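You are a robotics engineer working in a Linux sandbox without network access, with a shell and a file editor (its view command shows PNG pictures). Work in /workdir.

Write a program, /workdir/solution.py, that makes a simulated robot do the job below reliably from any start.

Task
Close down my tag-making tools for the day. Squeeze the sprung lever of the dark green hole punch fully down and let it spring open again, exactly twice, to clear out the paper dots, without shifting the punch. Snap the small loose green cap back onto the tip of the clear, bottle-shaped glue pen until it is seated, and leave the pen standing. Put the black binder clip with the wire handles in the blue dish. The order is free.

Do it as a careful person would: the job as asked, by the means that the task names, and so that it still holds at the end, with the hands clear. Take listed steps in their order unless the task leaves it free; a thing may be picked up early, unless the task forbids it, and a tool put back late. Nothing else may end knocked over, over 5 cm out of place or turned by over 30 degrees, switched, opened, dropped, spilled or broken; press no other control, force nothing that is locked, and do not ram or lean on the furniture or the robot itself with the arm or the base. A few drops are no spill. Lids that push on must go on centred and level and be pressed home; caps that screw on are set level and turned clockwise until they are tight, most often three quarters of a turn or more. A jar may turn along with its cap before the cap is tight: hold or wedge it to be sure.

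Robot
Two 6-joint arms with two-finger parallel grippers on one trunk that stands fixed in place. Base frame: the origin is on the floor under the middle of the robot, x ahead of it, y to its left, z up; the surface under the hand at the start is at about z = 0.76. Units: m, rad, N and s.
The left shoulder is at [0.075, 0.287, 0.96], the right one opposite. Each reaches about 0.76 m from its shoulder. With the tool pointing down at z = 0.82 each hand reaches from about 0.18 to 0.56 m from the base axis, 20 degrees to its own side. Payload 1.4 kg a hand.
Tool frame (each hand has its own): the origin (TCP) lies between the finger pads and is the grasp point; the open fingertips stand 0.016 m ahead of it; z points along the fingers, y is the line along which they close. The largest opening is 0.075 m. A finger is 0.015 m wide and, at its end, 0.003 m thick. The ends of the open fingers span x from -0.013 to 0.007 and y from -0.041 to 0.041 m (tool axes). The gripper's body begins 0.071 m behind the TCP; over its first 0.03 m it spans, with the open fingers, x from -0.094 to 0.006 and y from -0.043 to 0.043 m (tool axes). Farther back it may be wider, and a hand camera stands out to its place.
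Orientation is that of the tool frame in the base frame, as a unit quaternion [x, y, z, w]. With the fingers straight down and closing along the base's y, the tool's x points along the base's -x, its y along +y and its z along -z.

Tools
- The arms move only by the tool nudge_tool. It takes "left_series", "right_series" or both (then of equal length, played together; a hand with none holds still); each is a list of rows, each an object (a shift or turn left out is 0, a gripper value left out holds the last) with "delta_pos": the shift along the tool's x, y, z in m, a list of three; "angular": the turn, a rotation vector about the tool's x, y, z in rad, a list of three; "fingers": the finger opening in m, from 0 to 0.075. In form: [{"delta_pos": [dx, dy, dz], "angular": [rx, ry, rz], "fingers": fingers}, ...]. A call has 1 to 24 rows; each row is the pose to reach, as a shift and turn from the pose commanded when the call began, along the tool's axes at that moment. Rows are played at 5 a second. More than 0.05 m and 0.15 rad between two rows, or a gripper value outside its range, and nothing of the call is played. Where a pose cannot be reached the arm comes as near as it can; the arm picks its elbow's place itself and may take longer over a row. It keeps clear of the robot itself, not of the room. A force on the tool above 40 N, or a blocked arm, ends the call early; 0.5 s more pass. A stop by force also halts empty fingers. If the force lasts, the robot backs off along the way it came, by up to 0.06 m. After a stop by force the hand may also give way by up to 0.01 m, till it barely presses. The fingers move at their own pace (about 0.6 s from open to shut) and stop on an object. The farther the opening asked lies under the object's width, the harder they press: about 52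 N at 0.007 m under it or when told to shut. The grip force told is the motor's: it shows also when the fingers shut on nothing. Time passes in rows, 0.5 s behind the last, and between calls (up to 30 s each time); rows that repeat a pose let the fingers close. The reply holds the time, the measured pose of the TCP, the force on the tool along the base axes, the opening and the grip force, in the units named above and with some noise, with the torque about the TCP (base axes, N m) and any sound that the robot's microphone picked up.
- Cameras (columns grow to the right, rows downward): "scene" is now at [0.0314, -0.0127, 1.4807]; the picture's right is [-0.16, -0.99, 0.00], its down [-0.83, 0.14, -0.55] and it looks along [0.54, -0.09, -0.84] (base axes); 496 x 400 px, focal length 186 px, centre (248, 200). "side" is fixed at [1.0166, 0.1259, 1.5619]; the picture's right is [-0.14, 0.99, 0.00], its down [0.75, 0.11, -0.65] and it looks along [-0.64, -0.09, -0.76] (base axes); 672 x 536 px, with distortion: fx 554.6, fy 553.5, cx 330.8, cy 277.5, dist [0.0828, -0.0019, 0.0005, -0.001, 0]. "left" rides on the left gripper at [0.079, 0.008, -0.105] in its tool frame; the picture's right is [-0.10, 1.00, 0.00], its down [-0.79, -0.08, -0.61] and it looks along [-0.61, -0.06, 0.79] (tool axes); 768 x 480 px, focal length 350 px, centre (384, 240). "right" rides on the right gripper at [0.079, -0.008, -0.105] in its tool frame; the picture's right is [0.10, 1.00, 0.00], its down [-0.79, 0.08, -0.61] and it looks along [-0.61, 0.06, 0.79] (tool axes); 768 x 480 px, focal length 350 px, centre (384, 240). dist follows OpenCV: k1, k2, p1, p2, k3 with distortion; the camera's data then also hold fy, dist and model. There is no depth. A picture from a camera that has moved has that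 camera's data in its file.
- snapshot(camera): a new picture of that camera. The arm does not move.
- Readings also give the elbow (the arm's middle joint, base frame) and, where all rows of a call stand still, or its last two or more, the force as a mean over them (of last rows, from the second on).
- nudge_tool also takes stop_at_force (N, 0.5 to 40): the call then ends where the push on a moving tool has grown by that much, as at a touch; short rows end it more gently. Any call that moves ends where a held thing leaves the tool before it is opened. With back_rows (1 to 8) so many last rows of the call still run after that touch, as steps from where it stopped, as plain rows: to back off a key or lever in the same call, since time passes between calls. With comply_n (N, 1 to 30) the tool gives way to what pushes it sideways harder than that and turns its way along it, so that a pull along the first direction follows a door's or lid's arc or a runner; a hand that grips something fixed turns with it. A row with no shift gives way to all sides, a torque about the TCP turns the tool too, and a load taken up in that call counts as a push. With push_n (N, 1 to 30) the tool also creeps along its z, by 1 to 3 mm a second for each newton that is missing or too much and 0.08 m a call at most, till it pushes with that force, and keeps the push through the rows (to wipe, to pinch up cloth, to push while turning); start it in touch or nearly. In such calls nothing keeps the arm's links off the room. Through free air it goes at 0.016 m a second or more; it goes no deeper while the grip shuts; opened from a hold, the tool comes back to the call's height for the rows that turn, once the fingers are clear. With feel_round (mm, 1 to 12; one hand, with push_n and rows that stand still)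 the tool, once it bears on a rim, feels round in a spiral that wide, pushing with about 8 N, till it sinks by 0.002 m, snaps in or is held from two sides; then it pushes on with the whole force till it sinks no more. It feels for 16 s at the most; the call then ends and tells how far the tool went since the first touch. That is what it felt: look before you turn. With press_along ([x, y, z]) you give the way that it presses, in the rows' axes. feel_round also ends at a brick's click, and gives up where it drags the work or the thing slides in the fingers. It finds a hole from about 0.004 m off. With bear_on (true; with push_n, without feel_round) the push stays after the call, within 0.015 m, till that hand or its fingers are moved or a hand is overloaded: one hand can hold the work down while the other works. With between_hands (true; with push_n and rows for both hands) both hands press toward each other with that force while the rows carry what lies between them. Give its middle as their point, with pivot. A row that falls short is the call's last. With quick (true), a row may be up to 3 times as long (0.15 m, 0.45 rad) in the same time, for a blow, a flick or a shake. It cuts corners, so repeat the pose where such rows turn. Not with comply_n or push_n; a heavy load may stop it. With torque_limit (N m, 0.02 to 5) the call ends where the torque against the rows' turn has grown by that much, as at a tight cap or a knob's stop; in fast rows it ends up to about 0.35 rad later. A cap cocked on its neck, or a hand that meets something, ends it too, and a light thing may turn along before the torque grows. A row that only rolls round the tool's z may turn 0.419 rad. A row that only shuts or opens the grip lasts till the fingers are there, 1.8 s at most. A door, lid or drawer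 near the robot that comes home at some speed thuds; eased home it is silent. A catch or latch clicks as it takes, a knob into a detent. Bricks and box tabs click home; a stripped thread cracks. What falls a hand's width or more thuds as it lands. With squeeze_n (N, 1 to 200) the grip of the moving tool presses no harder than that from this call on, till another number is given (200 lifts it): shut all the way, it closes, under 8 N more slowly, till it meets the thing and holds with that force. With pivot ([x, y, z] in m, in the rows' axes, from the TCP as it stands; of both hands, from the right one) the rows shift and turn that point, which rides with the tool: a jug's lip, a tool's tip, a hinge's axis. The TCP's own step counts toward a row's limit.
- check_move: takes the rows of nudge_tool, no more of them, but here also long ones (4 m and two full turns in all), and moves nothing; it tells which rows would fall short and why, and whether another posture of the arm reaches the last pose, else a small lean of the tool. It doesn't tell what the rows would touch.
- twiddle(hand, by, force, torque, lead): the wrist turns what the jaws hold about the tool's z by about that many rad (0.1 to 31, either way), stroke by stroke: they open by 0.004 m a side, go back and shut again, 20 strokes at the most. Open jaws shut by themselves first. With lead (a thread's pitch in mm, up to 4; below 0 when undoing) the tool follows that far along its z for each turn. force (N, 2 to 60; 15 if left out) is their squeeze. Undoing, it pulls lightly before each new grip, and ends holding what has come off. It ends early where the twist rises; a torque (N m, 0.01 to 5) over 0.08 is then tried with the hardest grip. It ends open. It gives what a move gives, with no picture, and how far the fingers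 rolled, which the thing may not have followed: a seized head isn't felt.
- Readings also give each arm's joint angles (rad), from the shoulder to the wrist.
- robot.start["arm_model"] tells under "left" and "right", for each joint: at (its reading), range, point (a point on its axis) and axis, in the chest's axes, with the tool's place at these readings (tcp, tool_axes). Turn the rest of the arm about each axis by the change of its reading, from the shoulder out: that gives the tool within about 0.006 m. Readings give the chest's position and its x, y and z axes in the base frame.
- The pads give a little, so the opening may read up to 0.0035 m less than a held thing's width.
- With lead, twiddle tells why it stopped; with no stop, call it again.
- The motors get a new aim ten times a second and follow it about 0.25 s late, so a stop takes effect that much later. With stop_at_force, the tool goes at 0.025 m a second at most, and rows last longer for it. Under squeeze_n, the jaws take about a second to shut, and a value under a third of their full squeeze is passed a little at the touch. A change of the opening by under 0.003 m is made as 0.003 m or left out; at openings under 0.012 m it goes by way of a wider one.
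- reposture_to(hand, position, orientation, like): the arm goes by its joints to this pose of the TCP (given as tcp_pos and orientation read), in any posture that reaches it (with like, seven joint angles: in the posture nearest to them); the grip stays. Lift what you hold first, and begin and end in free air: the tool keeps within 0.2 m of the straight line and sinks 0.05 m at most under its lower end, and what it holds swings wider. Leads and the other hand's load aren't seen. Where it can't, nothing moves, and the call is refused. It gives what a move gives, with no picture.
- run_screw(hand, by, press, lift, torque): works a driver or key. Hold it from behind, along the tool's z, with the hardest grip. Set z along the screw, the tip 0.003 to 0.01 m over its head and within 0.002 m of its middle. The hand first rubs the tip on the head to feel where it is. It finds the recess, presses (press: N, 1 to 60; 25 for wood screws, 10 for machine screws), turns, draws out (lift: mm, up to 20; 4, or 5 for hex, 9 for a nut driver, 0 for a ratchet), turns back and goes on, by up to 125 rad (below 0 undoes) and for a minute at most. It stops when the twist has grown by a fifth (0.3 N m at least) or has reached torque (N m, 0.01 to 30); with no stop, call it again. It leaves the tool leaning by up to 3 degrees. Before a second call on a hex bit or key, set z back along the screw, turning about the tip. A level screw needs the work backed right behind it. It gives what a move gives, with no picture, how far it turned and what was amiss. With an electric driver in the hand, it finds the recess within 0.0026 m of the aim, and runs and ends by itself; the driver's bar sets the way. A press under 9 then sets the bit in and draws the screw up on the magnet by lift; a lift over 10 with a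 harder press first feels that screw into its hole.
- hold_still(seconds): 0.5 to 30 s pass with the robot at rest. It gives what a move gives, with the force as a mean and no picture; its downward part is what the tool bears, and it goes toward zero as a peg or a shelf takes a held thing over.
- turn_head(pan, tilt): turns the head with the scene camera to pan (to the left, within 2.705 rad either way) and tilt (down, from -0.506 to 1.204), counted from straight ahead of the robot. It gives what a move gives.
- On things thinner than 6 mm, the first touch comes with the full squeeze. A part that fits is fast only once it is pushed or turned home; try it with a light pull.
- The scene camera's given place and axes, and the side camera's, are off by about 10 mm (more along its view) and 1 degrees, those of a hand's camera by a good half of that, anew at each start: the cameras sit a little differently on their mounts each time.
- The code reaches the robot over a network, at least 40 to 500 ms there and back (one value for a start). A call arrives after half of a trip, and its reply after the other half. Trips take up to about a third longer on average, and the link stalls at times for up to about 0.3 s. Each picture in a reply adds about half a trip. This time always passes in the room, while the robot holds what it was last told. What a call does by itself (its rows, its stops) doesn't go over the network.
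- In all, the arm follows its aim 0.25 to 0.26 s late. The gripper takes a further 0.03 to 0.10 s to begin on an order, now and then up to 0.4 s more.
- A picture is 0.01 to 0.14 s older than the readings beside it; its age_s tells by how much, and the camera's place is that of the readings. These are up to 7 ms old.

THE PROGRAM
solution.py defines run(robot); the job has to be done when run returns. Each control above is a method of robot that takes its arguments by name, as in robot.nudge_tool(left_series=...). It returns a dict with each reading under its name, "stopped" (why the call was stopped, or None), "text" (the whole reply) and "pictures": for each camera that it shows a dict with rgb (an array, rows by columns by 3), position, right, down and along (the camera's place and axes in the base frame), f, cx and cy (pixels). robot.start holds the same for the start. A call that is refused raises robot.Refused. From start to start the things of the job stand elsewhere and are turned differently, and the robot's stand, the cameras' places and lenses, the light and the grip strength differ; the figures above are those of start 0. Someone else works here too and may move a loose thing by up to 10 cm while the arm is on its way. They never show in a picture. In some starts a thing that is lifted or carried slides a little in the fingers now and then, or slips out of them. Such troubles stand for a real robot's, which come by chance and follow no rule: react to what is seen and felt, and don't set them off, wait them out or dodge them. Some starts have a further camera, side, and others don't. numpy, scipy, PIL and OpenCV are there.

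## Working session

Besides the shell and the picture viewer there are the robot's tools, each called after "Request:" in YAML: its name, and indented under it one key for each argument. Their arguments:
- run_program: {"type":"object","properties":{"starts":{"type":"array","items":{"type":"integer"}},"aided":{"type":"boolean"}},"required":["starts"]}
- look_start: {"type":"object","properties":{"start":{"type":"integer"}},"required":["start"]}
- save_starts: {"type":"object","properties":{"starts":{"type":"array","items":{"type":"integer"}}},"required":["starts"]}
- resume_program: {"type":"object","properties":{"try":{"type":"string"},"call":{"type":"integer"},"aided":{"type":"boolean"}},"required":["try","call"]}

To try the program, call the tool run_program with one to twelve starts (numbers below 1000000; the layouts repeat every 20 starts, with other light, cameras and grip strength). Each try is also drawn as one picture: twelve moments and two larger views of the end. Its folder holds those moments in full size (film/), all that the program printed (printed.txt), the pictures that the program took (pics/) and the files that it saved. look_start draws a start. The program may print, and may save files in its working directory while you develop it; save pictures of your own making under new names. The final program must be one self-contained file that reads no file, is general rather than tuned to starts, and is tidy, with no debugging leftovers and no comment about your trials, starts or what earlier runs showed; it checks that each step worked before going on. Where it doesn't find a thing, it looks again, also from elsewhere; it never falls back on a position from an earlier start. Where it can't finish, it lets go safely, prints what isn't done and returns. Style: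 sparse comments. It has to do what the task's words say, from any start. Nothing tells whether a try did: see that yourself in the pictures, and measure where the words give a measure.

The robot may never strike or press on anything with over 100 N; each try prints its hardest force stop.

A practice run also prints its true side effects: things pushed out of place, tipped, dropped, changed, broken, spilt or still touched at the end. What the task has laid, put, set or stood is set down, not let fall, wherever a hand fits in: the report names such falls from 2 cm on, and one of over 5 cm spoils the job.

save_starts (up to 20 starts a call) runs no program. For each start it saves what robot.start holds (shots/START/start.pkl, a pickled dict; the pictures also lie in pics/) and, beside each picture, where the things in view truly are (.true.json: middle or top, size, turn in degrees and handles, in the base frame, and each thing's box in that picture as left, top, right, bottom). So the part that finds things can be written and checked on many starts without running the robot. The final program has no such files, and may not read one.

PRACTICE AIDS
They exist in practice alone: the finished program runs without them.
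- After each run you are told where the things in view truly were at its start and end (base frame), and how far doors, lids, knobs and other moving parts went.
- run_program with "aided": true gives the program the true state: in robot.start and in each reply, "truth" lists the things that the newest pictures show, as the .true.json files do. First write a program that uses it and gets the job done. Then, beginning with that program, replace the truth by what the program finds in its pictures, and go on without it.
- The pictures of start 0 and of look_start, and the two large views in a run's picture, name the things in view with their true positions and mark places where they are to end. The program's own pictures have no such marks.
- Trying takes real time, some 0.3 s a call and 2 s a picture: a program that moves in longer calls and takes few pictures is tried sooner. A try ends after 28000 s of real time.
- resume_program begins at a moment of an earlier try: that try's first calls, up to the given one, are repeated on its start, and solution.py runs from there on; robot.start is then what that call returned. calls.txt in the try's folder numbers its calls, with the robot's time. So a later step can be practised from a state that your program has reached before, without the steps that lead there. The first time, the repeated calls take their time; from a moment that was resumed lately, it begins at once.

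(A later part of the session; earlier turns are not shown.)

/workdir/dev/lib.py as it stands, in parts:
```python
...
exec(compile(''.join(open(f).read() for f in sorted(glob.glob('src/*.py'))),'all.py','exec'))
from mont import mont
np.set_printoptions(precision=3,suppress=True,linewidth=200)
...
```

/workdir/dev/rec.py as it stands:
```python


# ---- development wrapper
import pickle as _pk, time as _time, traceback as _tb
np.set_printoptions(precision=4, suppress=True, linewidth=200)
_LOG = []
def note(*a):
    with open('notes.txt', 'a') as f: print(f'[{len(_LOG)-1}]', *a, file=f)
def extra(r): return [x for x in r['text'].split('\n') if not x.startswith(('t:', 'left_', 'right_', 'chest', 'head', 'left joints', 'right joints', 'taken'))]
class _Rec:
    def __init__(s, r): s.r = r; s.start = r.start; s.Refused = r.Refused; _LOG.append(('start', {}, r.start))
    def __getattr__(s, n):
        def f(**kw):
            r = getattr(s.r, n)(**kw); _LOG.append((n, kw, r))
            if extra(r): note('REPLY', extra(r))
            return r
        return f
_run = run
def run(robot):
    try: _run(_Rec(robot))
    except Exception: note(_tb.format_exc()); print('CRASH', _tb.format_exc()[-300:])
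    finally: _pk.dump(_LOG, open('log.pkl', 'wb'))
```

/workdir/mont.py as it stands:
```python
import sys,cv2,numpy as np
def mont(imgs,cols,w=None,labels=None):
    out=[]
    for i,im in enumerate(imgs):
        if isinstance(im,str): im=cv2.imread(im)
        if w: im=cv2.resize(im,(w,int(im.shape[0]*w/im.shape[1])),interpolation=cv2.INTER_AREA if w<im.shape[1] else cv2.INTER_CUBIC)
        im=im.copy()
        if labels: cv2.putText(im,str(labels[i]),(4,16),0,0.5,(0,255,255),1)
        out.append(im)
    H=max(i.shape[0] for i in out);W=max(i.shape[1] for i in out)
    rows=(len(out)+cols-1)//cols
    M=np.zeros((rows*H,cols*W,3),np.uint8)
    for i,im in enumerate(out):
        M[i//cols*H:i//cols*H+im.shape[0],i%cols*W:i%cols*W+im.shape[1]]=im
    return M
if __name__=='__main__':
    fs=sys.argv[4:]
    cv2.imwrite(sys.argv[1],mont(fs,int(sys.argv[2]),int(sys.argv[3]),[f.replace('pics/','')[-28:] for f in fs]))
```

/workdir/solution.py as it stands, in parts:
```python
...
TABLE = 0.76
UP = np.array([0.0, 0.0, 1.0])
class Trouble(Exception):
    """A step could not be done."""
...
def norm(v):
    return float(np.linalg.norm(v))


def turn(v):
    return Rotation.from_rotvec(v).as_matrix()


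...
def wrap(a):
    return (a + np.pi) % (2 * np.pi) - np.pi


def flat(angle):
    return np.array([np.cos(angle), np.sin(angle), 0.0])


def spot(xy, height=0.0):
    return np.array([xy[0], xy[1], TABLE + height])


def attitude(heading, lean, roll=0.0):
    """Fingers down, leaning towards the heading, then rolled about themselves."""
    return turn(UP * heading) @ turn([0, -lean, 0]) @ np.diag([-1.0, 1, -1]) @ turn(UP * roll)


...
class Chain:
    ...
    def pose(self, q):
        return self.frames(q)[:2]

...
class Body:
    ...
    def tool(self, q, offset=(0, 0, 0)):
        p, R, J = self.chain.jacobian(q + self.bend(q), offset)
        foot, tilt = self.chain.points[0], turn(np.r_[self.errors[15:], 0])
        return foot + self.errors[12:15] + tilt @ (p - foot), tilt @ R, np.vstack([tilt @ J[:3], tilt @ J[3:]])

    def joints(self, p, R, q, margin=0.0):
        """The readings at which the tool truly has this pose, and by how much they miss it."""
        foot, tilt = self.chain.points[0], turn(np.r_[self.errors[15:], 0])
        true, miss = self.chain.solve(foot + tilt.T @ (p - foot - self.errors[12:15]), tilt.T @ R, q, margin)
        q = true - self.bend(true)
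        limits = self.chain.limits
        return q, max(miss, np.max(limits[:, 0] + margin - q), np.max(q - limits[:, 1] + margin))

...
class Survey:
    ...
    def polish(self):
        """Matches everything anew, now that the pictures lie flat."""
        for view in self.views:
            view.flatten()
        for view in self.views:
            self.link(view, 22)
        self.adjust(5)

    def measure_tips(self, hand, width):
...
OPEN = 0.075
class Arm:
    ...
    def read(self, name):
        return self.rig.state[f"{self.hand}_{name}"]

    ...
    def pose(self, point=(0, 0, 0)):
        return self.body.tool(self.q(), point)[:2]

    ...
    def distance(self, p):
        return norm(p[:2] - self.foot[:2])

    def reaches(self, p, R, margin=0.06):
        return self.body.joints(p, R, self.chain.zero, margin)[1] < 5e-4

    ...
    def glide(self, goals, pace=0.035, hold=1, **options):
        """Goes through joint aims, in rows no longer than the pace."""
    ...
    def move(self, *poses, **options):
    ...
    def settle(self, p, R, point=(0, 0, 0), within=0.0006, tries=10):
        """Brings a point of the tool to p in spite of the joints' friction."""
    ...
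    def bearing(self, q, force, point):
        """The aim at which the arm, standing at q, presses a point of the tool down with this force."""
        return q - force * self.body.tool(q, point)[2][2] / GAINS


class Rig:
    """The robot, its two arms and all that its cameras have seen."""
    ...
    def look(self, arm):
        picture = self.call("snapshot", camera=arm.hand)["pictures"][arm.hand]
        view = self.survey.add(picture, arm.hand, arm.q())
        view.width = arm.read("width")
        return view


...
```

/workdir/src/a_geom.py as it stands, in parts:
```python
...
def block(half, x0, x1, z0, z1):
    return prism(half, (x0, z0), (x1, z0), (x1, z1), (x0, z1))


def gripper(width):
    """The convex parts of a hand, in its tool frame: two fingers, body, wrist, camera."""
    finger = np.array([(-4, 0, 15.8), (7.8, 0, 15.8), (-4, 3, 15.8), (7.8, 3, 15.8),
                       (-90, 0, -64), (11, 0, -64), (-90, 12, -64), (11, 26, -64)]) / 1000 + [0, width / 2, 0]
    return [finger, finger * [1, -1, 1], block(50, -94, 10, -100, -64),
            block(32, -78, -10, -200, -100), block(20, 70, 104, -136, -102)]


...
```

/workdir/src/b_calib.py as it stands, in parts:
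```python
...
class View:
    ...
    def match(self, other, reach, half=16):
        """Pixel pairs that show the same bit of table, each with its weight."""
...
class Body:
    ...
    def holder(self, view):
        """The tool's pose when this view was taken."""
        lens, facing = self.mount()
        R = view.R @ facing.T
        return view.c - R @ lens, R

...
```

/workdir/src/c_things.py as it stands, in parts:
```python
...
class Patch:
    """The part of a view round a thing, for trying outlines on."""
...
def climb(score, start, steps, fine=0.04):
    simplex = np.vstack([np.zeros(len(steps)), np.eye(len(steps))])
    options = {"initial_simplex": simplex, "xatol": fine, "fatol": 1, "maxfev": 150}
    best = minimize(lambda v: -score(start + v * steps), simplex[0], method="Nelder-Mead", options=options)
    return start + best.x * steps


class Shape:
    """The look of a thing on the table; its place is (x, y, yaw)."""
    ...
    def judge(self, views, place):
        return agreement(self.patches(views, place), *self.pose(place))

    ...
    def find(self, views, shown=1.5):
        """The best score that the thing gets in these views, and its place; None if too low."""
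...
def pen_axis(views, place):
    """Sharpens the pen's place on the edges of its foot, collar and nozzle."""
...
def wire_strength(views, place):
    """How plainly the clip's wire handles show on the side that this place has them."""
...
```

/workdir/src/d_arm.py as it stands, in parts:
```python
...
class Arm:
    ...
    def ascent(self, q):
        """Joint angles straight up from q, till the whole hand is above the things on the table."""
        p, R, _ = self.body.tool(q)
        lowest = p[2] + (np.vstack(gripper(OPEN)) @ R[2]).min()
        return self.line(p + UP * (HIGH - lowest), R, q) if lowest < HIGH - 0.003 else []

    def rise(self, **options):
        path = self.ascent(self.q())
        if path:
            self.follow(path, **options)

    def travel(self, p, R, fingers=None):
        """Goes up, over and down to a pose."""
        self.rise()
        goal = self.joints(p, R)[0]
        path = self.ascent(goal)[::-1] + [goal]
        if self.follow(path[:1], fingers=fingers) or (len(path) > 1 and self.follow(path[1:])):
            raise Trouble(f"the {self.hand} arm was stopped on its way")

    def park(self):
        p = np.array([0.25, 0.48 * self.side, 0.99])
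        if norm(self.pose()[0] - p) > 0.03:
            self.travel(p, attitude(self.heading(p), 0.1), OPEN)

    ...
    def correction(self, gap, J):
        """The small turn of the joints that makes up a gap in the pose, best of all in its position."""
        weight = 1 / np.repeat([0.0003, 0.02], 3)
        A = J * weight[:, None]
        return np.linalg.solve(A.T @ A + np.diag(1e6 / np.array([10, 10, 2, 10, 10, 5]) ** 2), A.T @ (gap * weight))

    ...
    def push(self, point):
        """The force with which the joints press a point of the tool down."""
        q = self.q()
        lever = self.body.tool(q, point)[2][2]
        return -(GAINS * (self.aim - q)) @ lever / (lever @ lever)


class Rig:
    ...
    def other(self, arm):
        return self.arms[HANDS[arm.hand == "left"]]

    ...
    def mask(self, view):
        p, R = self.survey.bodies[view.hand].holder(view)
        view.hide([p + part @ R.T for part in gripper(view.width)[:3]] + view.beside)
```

```bash
cd /workdir; cat > src/e_job.py <<'E'
# ---------------------------------------------------------------- the job

NAMES = {CAP: "cap", PEN: "glue pen", PUNCH: "hole punch", CLIP: "binder clip", DISH: "blue dish"}
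# Upright cylinders round each thing: along its length, radius, height.
BULK = {CAP: [(0, 0.008, 0.02)], PEN: [(0, 0.019, 0.122)], DISH: [(0, 0.056, 0.034)],
        CLIP: [(0, 0.02, 0.018), (0.028, 0.014, 0.012)],
        PUNCH: [(-0.028, 0.033, 0.043), (0, 0.028, 0.053), (0.033, 0.03, 0.065)]}
# Where a hand looks from: heading towards the other arm, radius, height, lean, twist.
SWEEP = [(0.75, 0.27, 0.23, 0.0, 0.0), (1.0, 0.33, 0.2, 0.15, -0.45), (0.95, 0.46, 0.19, 0.45, 0.1),
         (0.6, 0.47, 0.19, 0.5, 0.5), (0.5, 0.36, 0.21, 0.15, 0.55), (0.3, 0.38, 0.22, 0.3, -0.1),
         (0.25, 0.5, 0.19, 0.5, -0.3), (-0.1, 0.47, 0.2, 0.4, 0.3)]
COLLAR = 0.1
TRAVEL = np.radians(22)


class Moved(Trouble):
    """A thing is no longer where it was seen."""


def skin(parts):
    """Points on and in convex parts."""
    t = np.linspace(0, 1, 6)[:, None, None]
    pairs = [(part[i], part[j]) for part in parts for i, j in zip(*np.triu_indices(len(part), 1))]
    a, b = np.swapaxes(pairs, 0, 1)
    return (a + t * (b - a)).reshape(-1, 3)


class Job:
    def __init__(self, robot):
        self.rig = Rig(robot)
        self.arms = list(self.rig.arms.values())
        self.places = {}
        self.strokes = 0

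    # ------------------------------------------------------------ looking

    def sweep(self, arm):
        self.rig.other(arm).park()
        views = []
        for inward, radius, height, lean, twist in SWEEP:
            heading = -arm.side * inward
            arm.travel(spot(arm.foot + radius * flat(heading), height), attitude(heading - arm.side * twist, lean), OPEN)
            views.append(self.rig.look(arm))
        return views

    def survey(self):
        survey = self.rig.survey
        for arm in self.arms:
            self.sweep(arm)
            survey.measure_tips(arm.hand, arm.read("width"))
        survey.polish()
        for view in survey.views:
            self.rig.mask(view)
        note("links", [v.links for v in survey.views], [b.tips is not None for b in survey.bodies.values()])  #D
        for shape in NAMES:
            self.spot_in(shape, survey.views)

    def spot_in(self, shape, views):
        score, place = shape.find(views)
        note("find", NAMES[shape], round(score, 2), place)  #D
        if place is None:
            self.places.pop(shape, None)
            return False
        if shape is PEN:
            place = pen_axis(views, place)
        if shape is CLIP:
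            about = place + np.r_[0.002 * flat(place[2])[:2], np.pi]
            place = CLIP.fit(views, max(place, about, key=lambda v: wire_strength(views, v)))
        self.places[shape] = place
        return True

    def view_of(self, arm, target, twist=0.0):
        """A picture of a place on the table, from above everything."""
        for slant, back in ((0.6, 0.3), (0.75, 0.33), (0.9, 0.38), (1.05, 0.46), (0.42, 0.3)):
            heading = arm.heading(target) + twist
            R = attitude(heading, slant - 0.37)
            p = spot(target) - back * (flat(heading) * np.sin(slant) - UP * np.cos(slant)) - R @ arm.body.lens
            p[2] = max(p[2], HIGH + 0.018)
            if arm.reaches(p, R):
                break
        arm.travel(p, R)
        return self.rig.look(arm)

    def nearest(self, p):
        return min(self.arms, key=lambda arm: arm.distance(p))

    def take_up(self, arm):
        self.rig.other(arm).park()
        return arm

    def seek(self, shape, arm=None):
        """Looks for a thing round its last place, then all over the table."""
        last = self.places.get(shape)
        if last is not None:
            near = self.take_up(arm or self.nearest(last))
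            views = [self.view_of(near, last[:2] + shift * flat(near.heading(last))[:2], twist)
                     for shift, twist in ((0, -0.6), (-0.06, 0), (0.04, 0.6))]
            if self.spot_in(shape, views):
                return
        views = []
        for one in [arm] if arm else self.arms:
            views += self.sweep(one)
            if self.spot_in(shape, views):
                return
        raise Trouble(f"the {NAMES[shape]} is nowhere to be seen")

    def place_of(self, shape):
        if shape not in self.places:
            self.seek(shape)
        return self.places[shape]

    def still_there(self, shape, view):
        """Checks a thing's place against a new picture."""
        last = self.places[shape]
        place = shape.fit([view], last)
        score, seen = shape.judge([view], place)
        note("  check", NAMES[shape], round(score, 2), round(seen, 2), ((place - last) * 1000).round(1))  #D
        return seen > 0.3 and score > 0.85 * shape.enough and norm(place[:2] - last[:2]) < 0.004 + 0.03 * shape.span

    def confirm(self, shape, arm):
        """Makes sure of a thing's place from above, and finds it anew if it has been moved."""
        if shape not in self.places or not self.still_there(shape, self.view_of(arm, self.places[shape])):
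            self.seek(shape, arm)
            return False
        return True

    def mind_pen(self, arm, p):
        if PEN in self.places and norm(self.places[PEN][:2] - p[:2]) < 0.24 and not self.confirm(PEN, arm):
            raise Moved("the glue pen was moved")

    # ------------------------------------------------------------ planning

    def room(self, arm, path, width, spare):
        """How near the hand comes to the table and to things other than the spared one."""
        parts = gripper(width)
        fingers, rest = skin(parts[:2]), skin(parts[2:])
        least = 1.0
        for q in path:
            p, R, _ = arm.body.tool(q)
            points = p + np.vstack([rest, fingers]) @ R.T
            least = min(least, points[:len(rest), 2].min() - TABLE)
            for shape, place in self.places.items():
                near = points[:len(rest)] if shape is spare else points
                for along, radius, height in BULK[shape]:
                    out = np.linalg.norm(near[:, :2] - place[:2] - along * flat(place[2])[:2], axis=1) - radius
                    least = min(least, np.hypot(np.maximum(out, 0), np.maximum(near[:, 2] - TABLE - height, 0)).min())
        return least

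    def stance(self, arm, options, width, spare, limit=np.inf):
        """Of (cost, p, R, ...) poses, the cheapest that the hand can come down to."""
        best = None
        for cost, p, R, *more in sorted(options, key=lambda option: option[0]):
            if cost >= limit:
                break
            q, miss = arm.joints(p, R, 0.06)
            if miss > 5e-4:
                continue
            cost += 0.6 * (not arm.reaches(p + 0.015 * flat(arm.heading(p)), R))
            room = self.room(arm, [q] + arm.ascent(q), width, spare)
            cost += 60 * max(0.025 - room, 0)
            if room > 0.005 and cost < limit:
                best, limit = (cost, p, R, *more), cost
        return best

    @staticmethod
    def twists(arm, target, lean, point):
        """Poses of one lean that bring a point of the tool to the target."""
        for twist in (0, -0.3, 0.3, -0.6, 0.6, -0.9, 0.9, -1.25, 1.25):
            R = attitude(arm.heading(target) + twist, lean)
            yield 0.6 * abs(twist), target - R @ point, R

    # ------------------------------------------------------------ the cap

    def plan_cap(self):
        cap, pen = spot(self.place_of(CAP), 0.0042), spot(self.place_of(PEN), COLLAR + 0.0042)
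        best = (np.inf, None, None)
        for lean in (0.42, 0.32, 0.52, 0.2, 0.62, 0.72):
            for arm in self.arms:
                cost = 2.5 * abs(lean - 0.4) + 2 * max(arm.distance(cap), arm.distance(pen))
                pick = self.stance(arm, self.twists(arm, cap, lean, TIP), 0.035, CAP, best[0] - cost)
                put = pick and self.stance(arm, self.twists(arm, pen, lean, TIP), 0.035, PEN, best[0] - cost - pick[0])
                if put:
                    best = (cost + pick[0] + put[0], arm, pick[2])
        if best[1] is None:
            raise Trouble("no hand can bring the cap to the pen")
        note("plan cap", best[0], best[1].hand, best[2][:, 2])  #D
        return best[1:]

    def held_cap(self, arm, rim, axes):
        """Where the cap's rim is in the tool frame; None if the cap is not between the fingers."""
        view = self.rig.look(arm)
        p, R = arm.body.holder(view)
        patch = Patch(view, CAP, p + R @ rim, R @ axes)
        steps = np.c_[[0, 1, 0], axes[:, 2]]
        shift = climb(lambda v: patch.score(p + R @ (rim + steps @ v), R @ axes)[0], np.zeros(2), np.full(2, 0.002))
        score = patch.score(p + R @ (rim + steps @ shift), R @ axes)[0]
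        note("  held", round(score, 2), (shift * 1000).round(1), arm.read("width"))  #D
        return rim + steps @ shift if score > 0.5 and arm.read("width") > 0.006 else None

    def pick_cap(self):
        arm, R = self.plan_cap()
        self.take_up(arm)
        self.mind_pen(arm, self.places[CAP])
        arm.travel(spot(self.places[CAP], 0.075) - R @ TIP, R, 0.035)
        views = []
        for height in (0.075, 0.03):
            arm.move(spot(self.places[CAP], height) - R @ TIP, R)
            views.append(self.rig.look(arm))
            if not self.still_there(CAP, views[-1]):
                self.seek(CAP)
                raise Moved("the cap was moved")
        place = self.places[CAP] = CAP.fit(views, self.places[CAP])
        arm.settle(spot(place, 0.03), R, TIP, 0.0015)
        arm.move(spot(place, 0.007) - R @ TIP, R, pace=0.01)
        arm.settle(spot(place, 0.0042), R, TIP)
        arm.fingers(0.0)
        p, R = arm.pose()
        rim = R.T @ (spot(place) - p) * [1, 0, 1]
        rim = self.held_cap(arm, rim, R.T)
        if rim is None:
            arm.fingers(0.035)
            self.seek(CAP)
            raise Moved("the fingers missed the cap")
        arm.move(p + 0.03 * UP, R, pace=0.015)
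        del self.places[CAP]
        return arm, rim, R.T

    def press_cap(self, arm, rim, R):
        """Lowers the cap over the nozzle and presses till it snaps."""
        axis, snaps = spot(self.places[PEN]), self.rig.snaps
        for height in (0.111, 0.106, 0.102):
            arm.settle(axis + height * UP, R, rim, 0.001, 3)
        q0, lead, trim = arm.q(), 0.5 * (arm.aim - arm.q()), np.zeros(6)
        J = arm.body.tool(q0, rim)[2]
        q0 = q0 + arm.correction(np.r_[axis + COLLAR * UP - arm.pose(rim)[0], 0, 0, 0], J)

        def lean_on(force):
            arm.glide([arm.bearing(q0, force, rim) + lead + trim])
            off = arm.pose(rim)[0] - axis
            note("  press", round(force, 1), (off * 1000).round(1), arm.read("force"), round(arm.push(rim), 1), ((arm.q() - q0) * 1000).round(1))  #D
            if force < 17:
                trim[:] += 0.6 * arm.correction(np.r_[-off[:2], 0, 0, 0, 0], J)
            return off

        force = 0.0
        while self.rig.snaps == snaps and force < 30:
            force += 1.5 if force < 12 else 2.5
            off = lean_on(force)
            if norm(off[:2]) > 0.009 or off[2] < COLLAR - 0.008 - 0.0004 * force:
                break
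        snapped = self.rig.snaps > snaps
        if snapped:
            force += 2
            lean_on(force)
        for easing in np.linspace(force, 0, int(force / 3) + 2)[1:]:
            lean_on(easing)
        return snapped

    def cap_pen(self):
        self.place_of(PEN)
        arm, rim, axes = self.pick_cap()
        for _ in range(3):
            pen = self.places[PEN]
            lean = np.arctan2(-axes[0, 2], -axes[2, 2])
            put = self.stance(arm, self.twists(arm, spot(pen, COLLAR), lean, rim), 0.035, PEN)
            if put is None:
                raise Trouble("the hand cannot bring the cap to the pen")
            R = put[2]
            arm.travel(spot(pen, 0.145) - R @ rim, R)
            arm.move(spot(pen, 0.122) - R @ rim, R, pace=0.012)
            arm.settle(spot(pen, 0.119), R, rim, 0.001)
            rim = self.held_cap(arm, rim, axes)
            if rim is None:
                raise Trouble("the cap was lost")
            view = self.rig.survey.views[-1]
            note("  axis", ((pen_axis([view], pen) - pen) * 1000))  #D
            if self.still_there(PEN, view):
                break
            self.seek(PEN, arm)
        arm.settle(spot(pen, 0.117), R, rim)
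        snapped = self.press_cap(arm, rim, R)
        arm.fingers(0.04)
        p, R = arm.pose()
        arm.move(p + 0.04 * UP, R, pace=0.012)
        self.rig.look(arm)
        arm.rise()
        if not snapped:
            raise Trouble("the cap did not snap on")

    # ------------------------------------------------------------ the clip

    def plan_clip(self, arm):
        clip = self.place_of(CLIP)
        options = []
        for heading in clip[2] + np.array([0, np.pi]):
            for skew in (0, -0.15, 0.15, -0.3, 0.3):
                for lean in (0.45, 0.35, 0.2, 0.05, -0.15, 0.55, 0.65, 0.75):
                    R = attitude(heading + skew, lean)
                    target = spot(clip, 0.006) - 0.001 * flat(clip[2])
                    twist = abs(wrap(heading + skew - arm.heading(clip)))
                    options.append((3 * abs(skew) + abs(lean - 0.45) + 0.2 * twist, target - R @ TIP, R))
        return self.stance(arm, options, 0.055, CLIP)

    def plan_drop(self, arm, body, axes, lean):
        """A pose that holds the clip, lying at body and axes in the tool frame, on the dish's floor."""
        dish = spot(self.places[DISH])
        outline = body + np.vstack([CLIP.points, block(6, 12, 42, 7, 9)]) @ axes.T
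        options = []
        for short in (0, 0.008, 0.016):
            for new in np.clip(lean + np.array([0, -0.15, 0.15, 0.3, 0.45, 0.6, 0.75]), -0.2, 0.82):
                for cost, p, R in self.twists(arm, dish - short * flat(arm.heading(dish)), new, body + axes @ (0.008, 0, 0)):
                    points = p + outline @ R.T - dish
                    floor = np.interp(np.linalg.norm(points[:, :2], axis=1), (0.022, 0.036, 0.046, 0.054), (0.004, 0.01, 0.021, 0.033))
                    options.append((cost + 1.5 * abs(new - lean) + 40 * short, p + UP * np.max(floor - points[:, 2]), R))
        return self.stance(arm, options, 0.045, DISH)

    def stow_clip(self):
        arm = self.take_up(self.nearest(self.place_of(DISH)))
        pick = self.plan_clip(arm)
        if pick is None:
            raise Trouble("the clip is out of reach")
        _, p, R = pick
        note("plan clip", pick[0], R[:, 2])  #D
        self.mind_pen(arm, p)
        arm.travel(p + 0.07 * UP, R, 0.055)
        for height in (0.07, 0.03):
            arm.move(p + height * UP, R)
            if not self.still_there(CLIP, self.rig.look(arm)):
                self.seek(CLIP)
                raise Moved("the clip was moved")
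        arm.settle(p + 0.03 * UP, R, (0, 0, 0), 0.002)
        arm.move(p + 0.003 * UP, R, pace=0.01)
        arm.settle(p, R, (0, 0, 0), 0.001)
        width = arm.fingers(0.0)
        note("  clip width", width)  #D
        if not 0.026 < width < 0.036:
            arm.fingers(0.055)
            self.seek(CLIP)
            raise Moved("the fingers missed the clip")
        p, R = arm.pose()
        clip = self.places.pop(CLIP)
        body = R.T @ (spot(clip) - p) * [1, 0, 1]
        heading = np.arctan2(-R[0, 1], R[1, 1])
        axes = R.T @ turn(UP * (heading + np.pi * (np.cos(heading - clip[2]) < 0)))
        arm.move(p + 0.03 * UP, R, pace=0.015)
        drop = self.plan_drop(arm, body, axes, np.arctan2(-R[2, 0], -R[2, 2]))
        if drop is None:
            raise Trouble("the dish is out of reach")
        _, p, R = drop
        note("plan drop", drop[0], R[:, 2], p - spot(self.places[DISH]))  #D
        arm.travel(p + 0.06 * UP, R)
        self.still_there(DISH, self.rig.look(arm))
        arm.move(p + 0.004 * UP, R, pace=0.012)
        arm.settle(p, R, (0, 0, 0), 0.0015, 3)
        note("  clip width", arm.read("width"))  #D
        self.rig.look(arm)
        arm.fingers(0.045)
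        arm.move(p + 0.05 * UP, R, pace=0.015)
        self.rig.look(arm)
        arm.rise()

    # ------------------------------------------------------------ the punch

    def paddle(self, angle):
        """The point of the lever that the fingers press, with the lever turned down by this angle."""
        p, R = Shape.pose(self.places[PUNCH])
        return p + R @ ([-0.036, 0, 0.034] + turn([0, angle, 0]) @ [0.076, 0, 0.026])

    def lever_angle(self, arm):
        p, R = Shape.pose(self.places[PUNCH])
        x, _, z = R.T @ (arm.pose(TIP)[0] - p) - [-0.036, 0, 0.034]
        return np.arctan2(0.026, 0.076) - np.arctan2(z, x)

    def plan_punch(self):
        self.place_of(PUNCH)
        target, best = self.paddle(TRAVEL), None
        for arm in sorted(self.arms, key=lambda arm: arm.distance(target)):
            options = [(cost + 2 * abs(lean - 0.3) + 3 * arm.distance(target), p, R, arm)
                       for lean in (0.3, 0.15, 0.45, 0.6) for cost, p, R in self.twists(arm, target, lean, TIP)]
            best = self.stance(arm, options, 0.0, PUNCH, best[0] if best else np.inf) or best
        if best is None:
            raise Trouble("the punch is out of reach")
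        note("plan punch", best[0], best[3].hand, best[2][:, 2])  #D
        return best[3], best[2]

    def stroke(self, arm, R):
        """Presses the lever to its stop and lets it up again."""
        def aim(angle, force):
            return arm.bearing(arm.body.joints(self.paddle(angle) - R @ TIP, R, arm.q())[0], force, TIP)

        arm.move(self.paddle(0) + 0.008 * UP - R @ TIP, R, pace=0.012)
        arm.settle(self.paddle(0) + 0.003 * UP, R, TIP, 0.0012)
        angle, force, stopped = 0.0, 0.0, None
        for _ in range(24):
            stopped = arm.glide([aim(min(angle + 0.035, TRAVEL + 0.02), force + (2.5 if force < 24 else 1.5))])
            if stopped:
                break
            angle, force = self.lever_angle(arm), arm.push(TIP)
            note("  lever", np.degrees(angle).round(1), round(force, 1), arm.read("force"), ((arm.pose(TIP)[0] - self.paddle(angle)) * 1000).round(1))  #D
            deep = angle > TRAVEL + 0.02
            if max(force, arm.read("force")[2]) > (32 if deep else 36) or (deep and force < 8):
                break
        down = angle > TRAVEL - 0.025 and force > 8
        self.strokes += down
        shares = [] if stopped else [0.8, 0.6, 0.4, 0.2, 0]
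        arm.glide([aim(share * min(angle, TRAVEL), share * 0.75 * force) for share in shares] + [aim(-0.05, 0)], 0.012)
        arm.move(self.paddle(0) + 0.05 * UP - R @ TIP, R, pace=0.015)
        return down

    def work_punch(self):
        arm, R = self.plan_punch()
        self.take_up(arm)
        self.mind_pen(arm, self.places[PUNCH])
        arm.travel(self.paddle(0) + 0.05 * UP - R @ TIP, R, 0.0)
        while True:
            if not self.still_there(PUNCH, self.rig.look(arm)):
                self.seek(PUNCH, arm)
                raise Moved("the punch was moved")
            if self.strokes == 2:
                return arm.rise()
            if not self.stroke(arm, R):
                raise Trouble("the lever did not go fully down")


def run(robot):
    job = Job(robot)
    job.survey()
    for step in (job.cap_pen, job.stow_clip, job.work_punch):
        for _ in range(4):
            try:
                step()
                break
            except Moved as trouble:
                note("MOVED", trouble)
            except Trouble as trouble:
                note("TROUBLE", trouble)
                print(trouble)
                break
    for arm in job.arms:
        arm.park()
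E
cat > build.sh <<'E'
#!/bin/bash
# ./build.sh final | ./build.sh [extra files]
cd /workdir
if [ "$1" = final ]; then cat src/*.py | grep -v '#D$' > solution.py; else cat src/*.py "$@" > solution.py; fi
python3 -m py_compile solution.py
E
python3 - <<'E'
s=open('dev/lib.py').read()
s=s.replace("from mont import mont","_LOG=[]\nnote=print\nfrom mont import mont")
open('dev/lib.py','w').write(s)
E
./build.sh dev/rec.py
```

```text
(no output)
```

Request:
run_program:
  starts: [0]

```text
start 0: the program ran to its end; ended at 270 s after 169 calls; force stops 0; side effects: none; picture: runs/009_start0/film.png
truly, at the start (base frame, m): punch lever middle [0.333, -0.191, 0.81], turned to -0.0 degrees (shut 0.0, open 22.0); glue pen middle [0.382, -0.062, 0.817], turned -58.0 degrees; binder clip middle [0.433, 0.09, 0.768], turned 45.0 degrees; blue sorting dish middle [0.722, 0.173, 0.776], turned -109.0 degrees; one-hole punch middle [0.322, -0.18, 0.78], turned -135.0 degrees; cap of the glue pen middle [0.481, -0.014, 0.769], turned -135.0 degrees; stapler arm middle [0.461, -0.359, 0.774], turned to -0.0 degrees (shut 0.0, open 7.0); staple magazine middle [0.444, -0.373, 0.774], turned to -0.0 degrees (shut 0.0, open 4.0); rose-gold stapler middle [0.437, -0.382, 0.774], turned -32.0 degrees; cream hang card with a checked header middle [0.582, -0.235, 0.762], turned -130.0 degrees; brown kraft card middle [0.475, -0.388, 0.76], turned -101.0 degrees; plain white card middle [0.608, -0.244, 0.76], turned -142.0 degrees; aged tan card middle [0.547, -0.356, 0.761], turned -180.0 degrees; strip of tape backing middle [0.555, -0.381, 0.762], its own corners [[0.557, -0.366, 0.763], [0.546, -0.392, 0.762], [0.552, -0.396, 0.762], [0.564, -0.368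, 0.763]], 100% lying open; blue side tab of the game carton middle [0.662, -0.139, 0.772], turned to -0.0 degrees (shut -5.0, open 150.0); windmill postage stamp middle [0.658, -0.266, 0.762], turned -131.0 degrees
truly, at the end (base frame, m): punch lever middle [0.333, -0.191, 0.81], turned to -0.0 degrees (shut 0.0, open 22.0); glue pen middle [0.383, -0.062, 0.817], turned -60.0 degrees; binder clip middle [0.71, 0.174, 0.772], turned 79.0 degrees; blue sorting dish middle [0.717, 0.173, 0.776], turned -110.0 degrees; strip of white gauze middle [0.223, -0.477, 0.761], its own corners [[0.257, -0.412, 0.761], [0.16, -0.521, 0.76], [0.187, -0.544, 0.76], [0.283, -0.434, 0.762]], 96% lying open; art brush middle [0.35, -0.612, 0.765], turned -45.0 degrees; rose-gold stapler middle [0.437, -0.382, 0.774], turned -32.0 degrees; staple magazine middle [0.444, -0.373, 0.774], turned to -0.0 degrees (shut 0.0, open 4.0); pale yellow card middle [0.456, -0.495, 0.76], turned -141.0 degrees; stapler arm middle [0.461, -0.359, 0.774], turned to -0.0 degrees (shut 0.0, open 7.0); brown kraft card middle [0.475, -0.388, 0.76], turned -101.0 degrees; cut-out tea card middle [0.488, -0.555, 0.764], turned -149.0 degrees; open white scrap box middle [0.513, -0.565, 0.782], turned -139.0 degrees; narrow dust flap of the white box middle [0.553, -0.515, 0.81], turned to -0.0 degrees (shut 155.0, open 0.0); piece of inked corrugated board middle [0.55, -0.486, 0.762], turned -135.0 degrees; strip of peeled liner middle [0.546, -0.496, 0.764], turned -152.0 degrees
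truly, parts that move: punch lever turns from 0 (shut) to 22 (open) degrees: -0 at the start, -0 to 22 on the way, -0 at the end; stapler arm turns from 0 (shut) to 7 (open) degrees: -0 at the start, -0 to -0 on the way, -0 at the end; staple magazine turns from 0 (shut) to 4 (open) degrees: -0 at the start, -0 to -0 on the way, -0 at the end; blue side tab of the game carton turns from -5 (shut) to 150 (open) degrees: -0 at the start, -0 to -0 on the way, -0 at the end; narrow dust flap of the white box turns from 155 (shut) to 0 (open) degrees: -0 at the start, -0 to -0 on the way, -0 at the end; barcode flap of the game carton turns from -5 (shut) to 150 (open) degrees: -0 at the start, -0 to -0 on the way, -0 at the end
```

```bash
cd /workdir; cat runs/009_start0/notes.txt | cut -c1-170
```

```text
[34] links [7, 9, 6, 8, 13, 13, 7, 8, 6, 7, 7, 10, 9, 8, 6, 4] [True, True]
[34] find cap 0.87 [ 0.4848 -0.0212  0.    ]
[34] find glue pen 0.77 [ 0.3845 -0.0686  0.    ]
[34] find hole punch 0.83 [ 0.3224 -0.1863  5.4797]
[34] find binder clip 0.79 [0.4491 0.0731 2.3499]
[34] find blue dish 0.93 [0.726  0.1626 0.    ]
[34] plan cap 1.1152058612986473 left [ 0.3252 -0.246  -0.9131]
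[37]   check glue pen 0.73 1.0 [-0.5  0.6  0. ]
[41]   check cap 0.93 1.0 [ 0.1 -0.   0. ]
[43]   check cap 0.93 1.0 [ 0.1 -0.2  0. ]
[43]   settle 0 [ 0.4 -0.   0.1  0.5  1.   0.5]
[53]   settle 9 [-0.7 -0.2 -0.1  1.5  2.4 -2.1]
[55]   held 0.99 [-0.6  1. ] 0.0112
[61]   settle 1 [-0.9  0.2  0.5  2.7 -0.4 -1.9]
[62]   held 0.96 [0.3 0.3] 0.0112
[62]   axis [ 1.   -1.25  0.  ]
[62]   check glue pen 0.72 1.0 [ 1.  -0.5  0. ]
[67]   settle 5 [ 0.1 -0.3  0.8 -3.8 -4.3 -1.6]
[70]   settle 3 [-0.1 -0.4  1.1 -8.1 -8.8 -1.6]
[71]   settle 1 [ -0.1   0.6  -0.8  -9.2 -10.4   0.4]
[73]   settle 2 [ -0.6   1.1  -0.9  -9.8 -12.8  -2. ]
[74]   press 1.5 [  0.8  -1.1 102.3] [3.2, -1.7, 2.9] 1.6 [ 0.2 -4.7  0.8 -4.5 -0.7 -2.8]
[75]   press 3.0 [  0.4  -0.4 102. ] [2.7, -2.4, 4.2] 3.0 [-0.5 -5.8  3.  -3.5 -1.6 -2.5]
[76]   press 4.5 [ -0.3   0.4 101.7] [-0.3, 0.2, 4.2] 4.5 [-0.6 -3.6 -0.5  4.  -2.2 -2.5]
[77]   press 6.0 [  0.1  -0.6 101.1] [-1.2, 0.9, 6.8] 5.8 [-0.3 -2.1 -0.2 -0.8 -3.3 -2.8]
[78]   press 7.5 [  0.1  -0.4 101. ] [1.1, -1.2, 8.4] 7.3 [-0.6 -2.6  1.2 -1.6 -3.4 -3.1]
[79]   press 9.0 [ -0.3   0.3 100.6] [-2.9, 3.4, 7.1] 8.7 [-0.5 -2.4  2.   0.4 -2.2 -2.4]
[80] REPLY ['heard: snap']
[80]   press 10.5 [-0.4  0.1 99.7] [0.6, -0.4, 10.4] 9.9 [-0.  -1.4  3.8 -2.5 -2.  -1.9]
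[81]   press 12.5 [-1.  -0.2 99.5] [0.5, 0.7, 11.5] 12.0 [ 0.9 -0.   1.6  0.1 -2.5 -0.9]
[82]   press 10.0 [-0.4 -0.3 99.8] [-2.6, 1.8, 9.6] 9.5 [-0.4 -1.   2.9 -2.8 -3.9 -2. ]
[83]   press 7.5 [ -0.4  -0.2 100.2] [-5.3, 7.4, 4.7] 7.1 [-0.8  0.5 -1.5  2.  -4.1  2.1]
[84]   press 5.0 [  0.2  -0.9 100.7] [-2.3, 1.6, 4.9] 4.8 [-2.3  2.2 -6.1  3.3 -8.2  1.5]
[85]   press 2.5 [ -0.1  -0.7 101.2] [2.5, -4.4, 3.3] 2.4 [ -3.2   1.6  -7.3   6.1 -11.1   1. ]
[86]   press 0.0 [  0.5  -1.  101.4] [3.1, -3.9, 2.5] -0.1 [-2.8 -1.9 -1.3 -1.8 -8.6  1. ]
[90] plan clip 0.05250598405847598 [ 0.3059 -0.3092 -0.9004]
[93]   check glue pen 0.67 1.0 [0.8 0.1 0. ]
[97]   check binder clip 0.84 1.0 [-1.4  1.9 -4.2]
[99]   check binder clip 0.83 1.0 [-1.6  2.7 -5.4]
[99]   settle 0 [ 1.1 -0.2  0.3 -1.1  0.5 -2.9]
[103]   settle 3 [ 0.7 -0.5  0.8  2.5 -0.7 -2. ]
[104]   clip width 0.0311
[105] plan drop 1.1557663286332698 [ 0.716  -0.1479 -0.6822] [-0.0041  0.0009  0.0359]
[109]   check blue dish 0.0 0.0 [-0.2  1.7  0. ]
[113]   settle 3 [-4.5  2.  -2.9  6.4 27.9 -1.1]
[113]   clip width 0.0308
[118] plan punch 0.9129062997136717 right [ 0.2846  0.0794 -0.9553]
[122]   check glue pen 0.71 1.0 [ 1.  -0.6  0. ]
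[125]   check hole punch 0.88 0.84 [ 0.   0.7 68.5]
[127]   settle 1 [-0.3  0.  -0.3  3.8 -5.9 -1.4]
[128]   lever 0.3 4.1 [-1.7, -0.6, 4.6] [ 0.8 -0.8  0.4]
[129]   lever 1.7 7.2 [1.7, 0.9, 6.3] [ 0.2 -0.7  0.2]
[130]   lever 4.4 9.0 [-1.1, 0.4, 9.5] [-0.2 -0.6  0.1]
[131]   lever 6.3 11.7 [0.0, 1.7, 10.9] [-0.1 -0.7  0.1]
[132]   lever 9.0 13.6 [-0.7, 0.2, 13.2] [-0.6 -0.6  0. ]
[133]   lever 11.7 15.6 [-1.5, 0.5, 16.2] [-0.7 -0.7  0. ]
[134]   lever 14.1 17.9 [0.3, 0.4, 18.3] [-0.6 -0.6  0. ]
[135]   lever 16.4 20.3 [-0.8, 0.8, 21.3] [-0.9 -0.5 -0. ]
[136]   lever 18.5 22.9 [-1.1, 1.4, 23.3] [-1.2 -0.4 -0. ]
[137] REPLY ['heard: thud']
[137]   lever 22.1 24.4 [-1.8, -0.1, 25.0] [-3.  -1.3  0.1]
[138]   lever 24.2 25.8 [-2.1, -0.7, 25.4] [-4.5 -1.9  0.2]
[139]   lever 24.5 27.0 [-3.5, -1.0, 28.4] [-5.  -1.3  0.2]
[140]   lever 24.6 28.1 [-1.5, 0.2, 28.3] [-4.9 -1.6  0.2]
[141]   lever 24.6 29.3 [-0.7, 0.6, 30.9] [-4.9 -1.5  0.2]
[142]   lever 24.8 30.3 [-3.3, -1.3, 31.6] [-5.2 -1.4  0.3]
[143]   lever 24.7 31.4 [-1.1, 1.4, 32.8] [-4.9 -1.8  0.2]
[146]   check hole punch 0.88 0.79 [ 0.   1.1 72.6]
[148]   settle 1 [ 0.3  0.3 -0.2  3.5 -5.9  1.2]
[149]   lever 0.1 4.3 [0.8, 0.1, 5.5] [ 0.1 -1.1  0.3]
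[150]   lever 1.9 7.2 [0.5, 0.7, 6.6] [-0.5 -1.7  0.2]
[151]   lever 4.4 9.5 [0.4, 1.1, 10.0] [-0.4 -1.4  0.2]
[152]   lever 7.1 11.5 [0.3, -0.1, 12.5] [-0.9 -1.2  0. ]
[153]   lever 9.2 14.0 [0.1, -0.2, 14.0] [-0.9 -1.2  0. ]
[154]   lever 12.2 15.7 [-3.0, 0.0, 16.9] [-1.5 -1.3 -0. ]
[155]   lever 14.5 18.2 [-0.1, -0.1, 19.5] [-1.3 -1.3  0. ]
[156]   lever 17.0 20.3 [-0.9, -0.4, 22.5] [-1.5 -1.3 -0. ]
[157]   lever 19.5 22.5 [-1.8, -0.3, 23.9] [-1.8 -1.3  0. ]
[158] REPLY ['heard: thud']
[158]   lever 23.2 24.2 [-1.2, -1.1, 26.1] [-5.  -2.2  0.1]
[159]   lever 24.2 25.6 [-4.1, -0.5, 27.3] [-5.  -2.1  0.2]
[160]   lever 24.7 26.7 [-2.1, 0.8, 29.7] [-5.8 -2.6  0.2]
[161]   lever 24.6 27.9 [-1.2, -1.0, 30.0] [-5.7 -2.1  0.2]
[162]   lever 24.6 29.2 [-2.1, -0.4, 30.7] [-5.6 -2.5  0.2]
[163]   lever 24.8 30.3 [-1.9, -0.7, 31.8] [-5.8 -2.   0.3]
[164]   lever 24.9 31.4 [0.1, -0.4, 32.3] [-5.7 -2.6  0.2]
[167]   check hole punch 0.88 0.81 [ 0.2  1.1 74.6]
```

View /workdir/runs/009_start0/film.png

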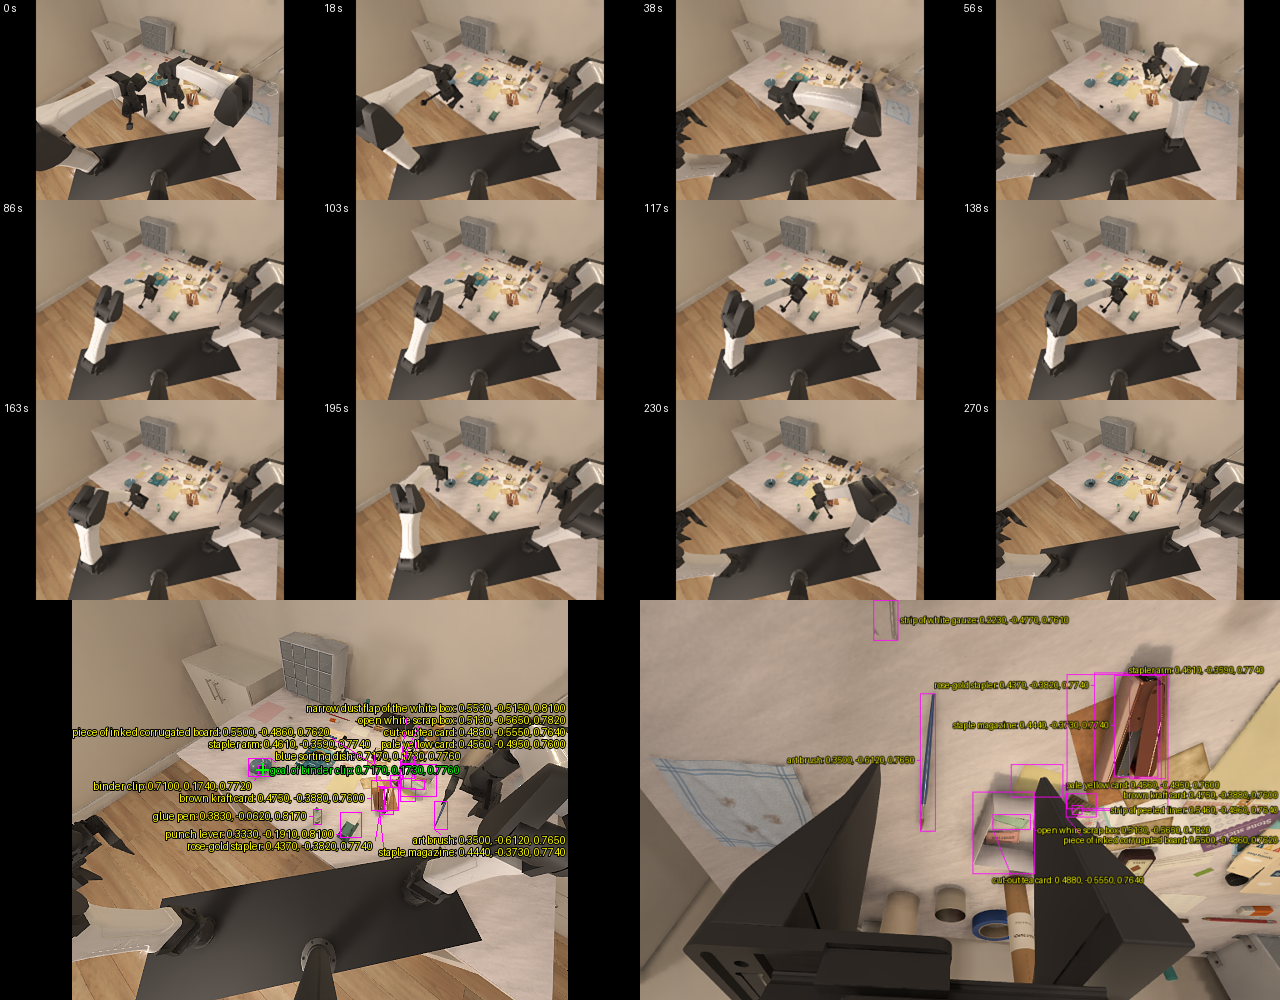

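```bash
cd /workdir; cat > sumry.py <<'E'
import sys,glob,re
for d in sorted(glob.glob(f'runs/{sys.argv[1]}_start*'),key=lambda d:int(d.split('start')[1])):
    L=open(d+'/notes.txt').read().splitlines();o=[]
    for i,l in enumerate(L):
        n,t=(l.split('] ',1)+[''])[:2] if l.startswith('[') else ('',l)
        t=re.sub(r'\s+',' ',t.strip());n=n[1:]
        if t.startswith(('settle','press','lever','axis')) : continue
        if t.startswith('links'):
            k=eval(t[6:].split(']')[0]+']');t=f'minlink {min(k)} '+('' if 'False' not in t else 'NOTIPS')
        elif t.startswith('find'): t=t.split('[')[0].replace('find ','f:').replace('glue ','').replace('hole ','').replace('binder ','').replace('blue ','')
        elif t.startswith('check'):
            m=re.match(r'check (.*?) ([\d.]+) ([\d.]+) \[(.*)\]',t);v=[float(x) for x in m[4].split()]
            if float(m[2])>0.62 and max(abs(v[0]),abs(v[1]))<2.5: continue
            t=f'@{n} '+t
        elif t.startswith('plan'): t=t.split('[')[0][:14]+(' R' if 'right' in t else '')
        elif 'snap' in t and 'REPLY' in t: t='snap@'+L[i+1].split()[2]
        elif t=="REPLY ['heard: thud']" and 'lever' in L[i+1]: t='thud@'+'/'.join(L[i+1].split()[2:4])
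        else: t=f'@{n} '+t
        o.append(t.strip()[:200])
    print(d.split('/')[1],'|'.join(o))
E
```

```text
(no output)
```

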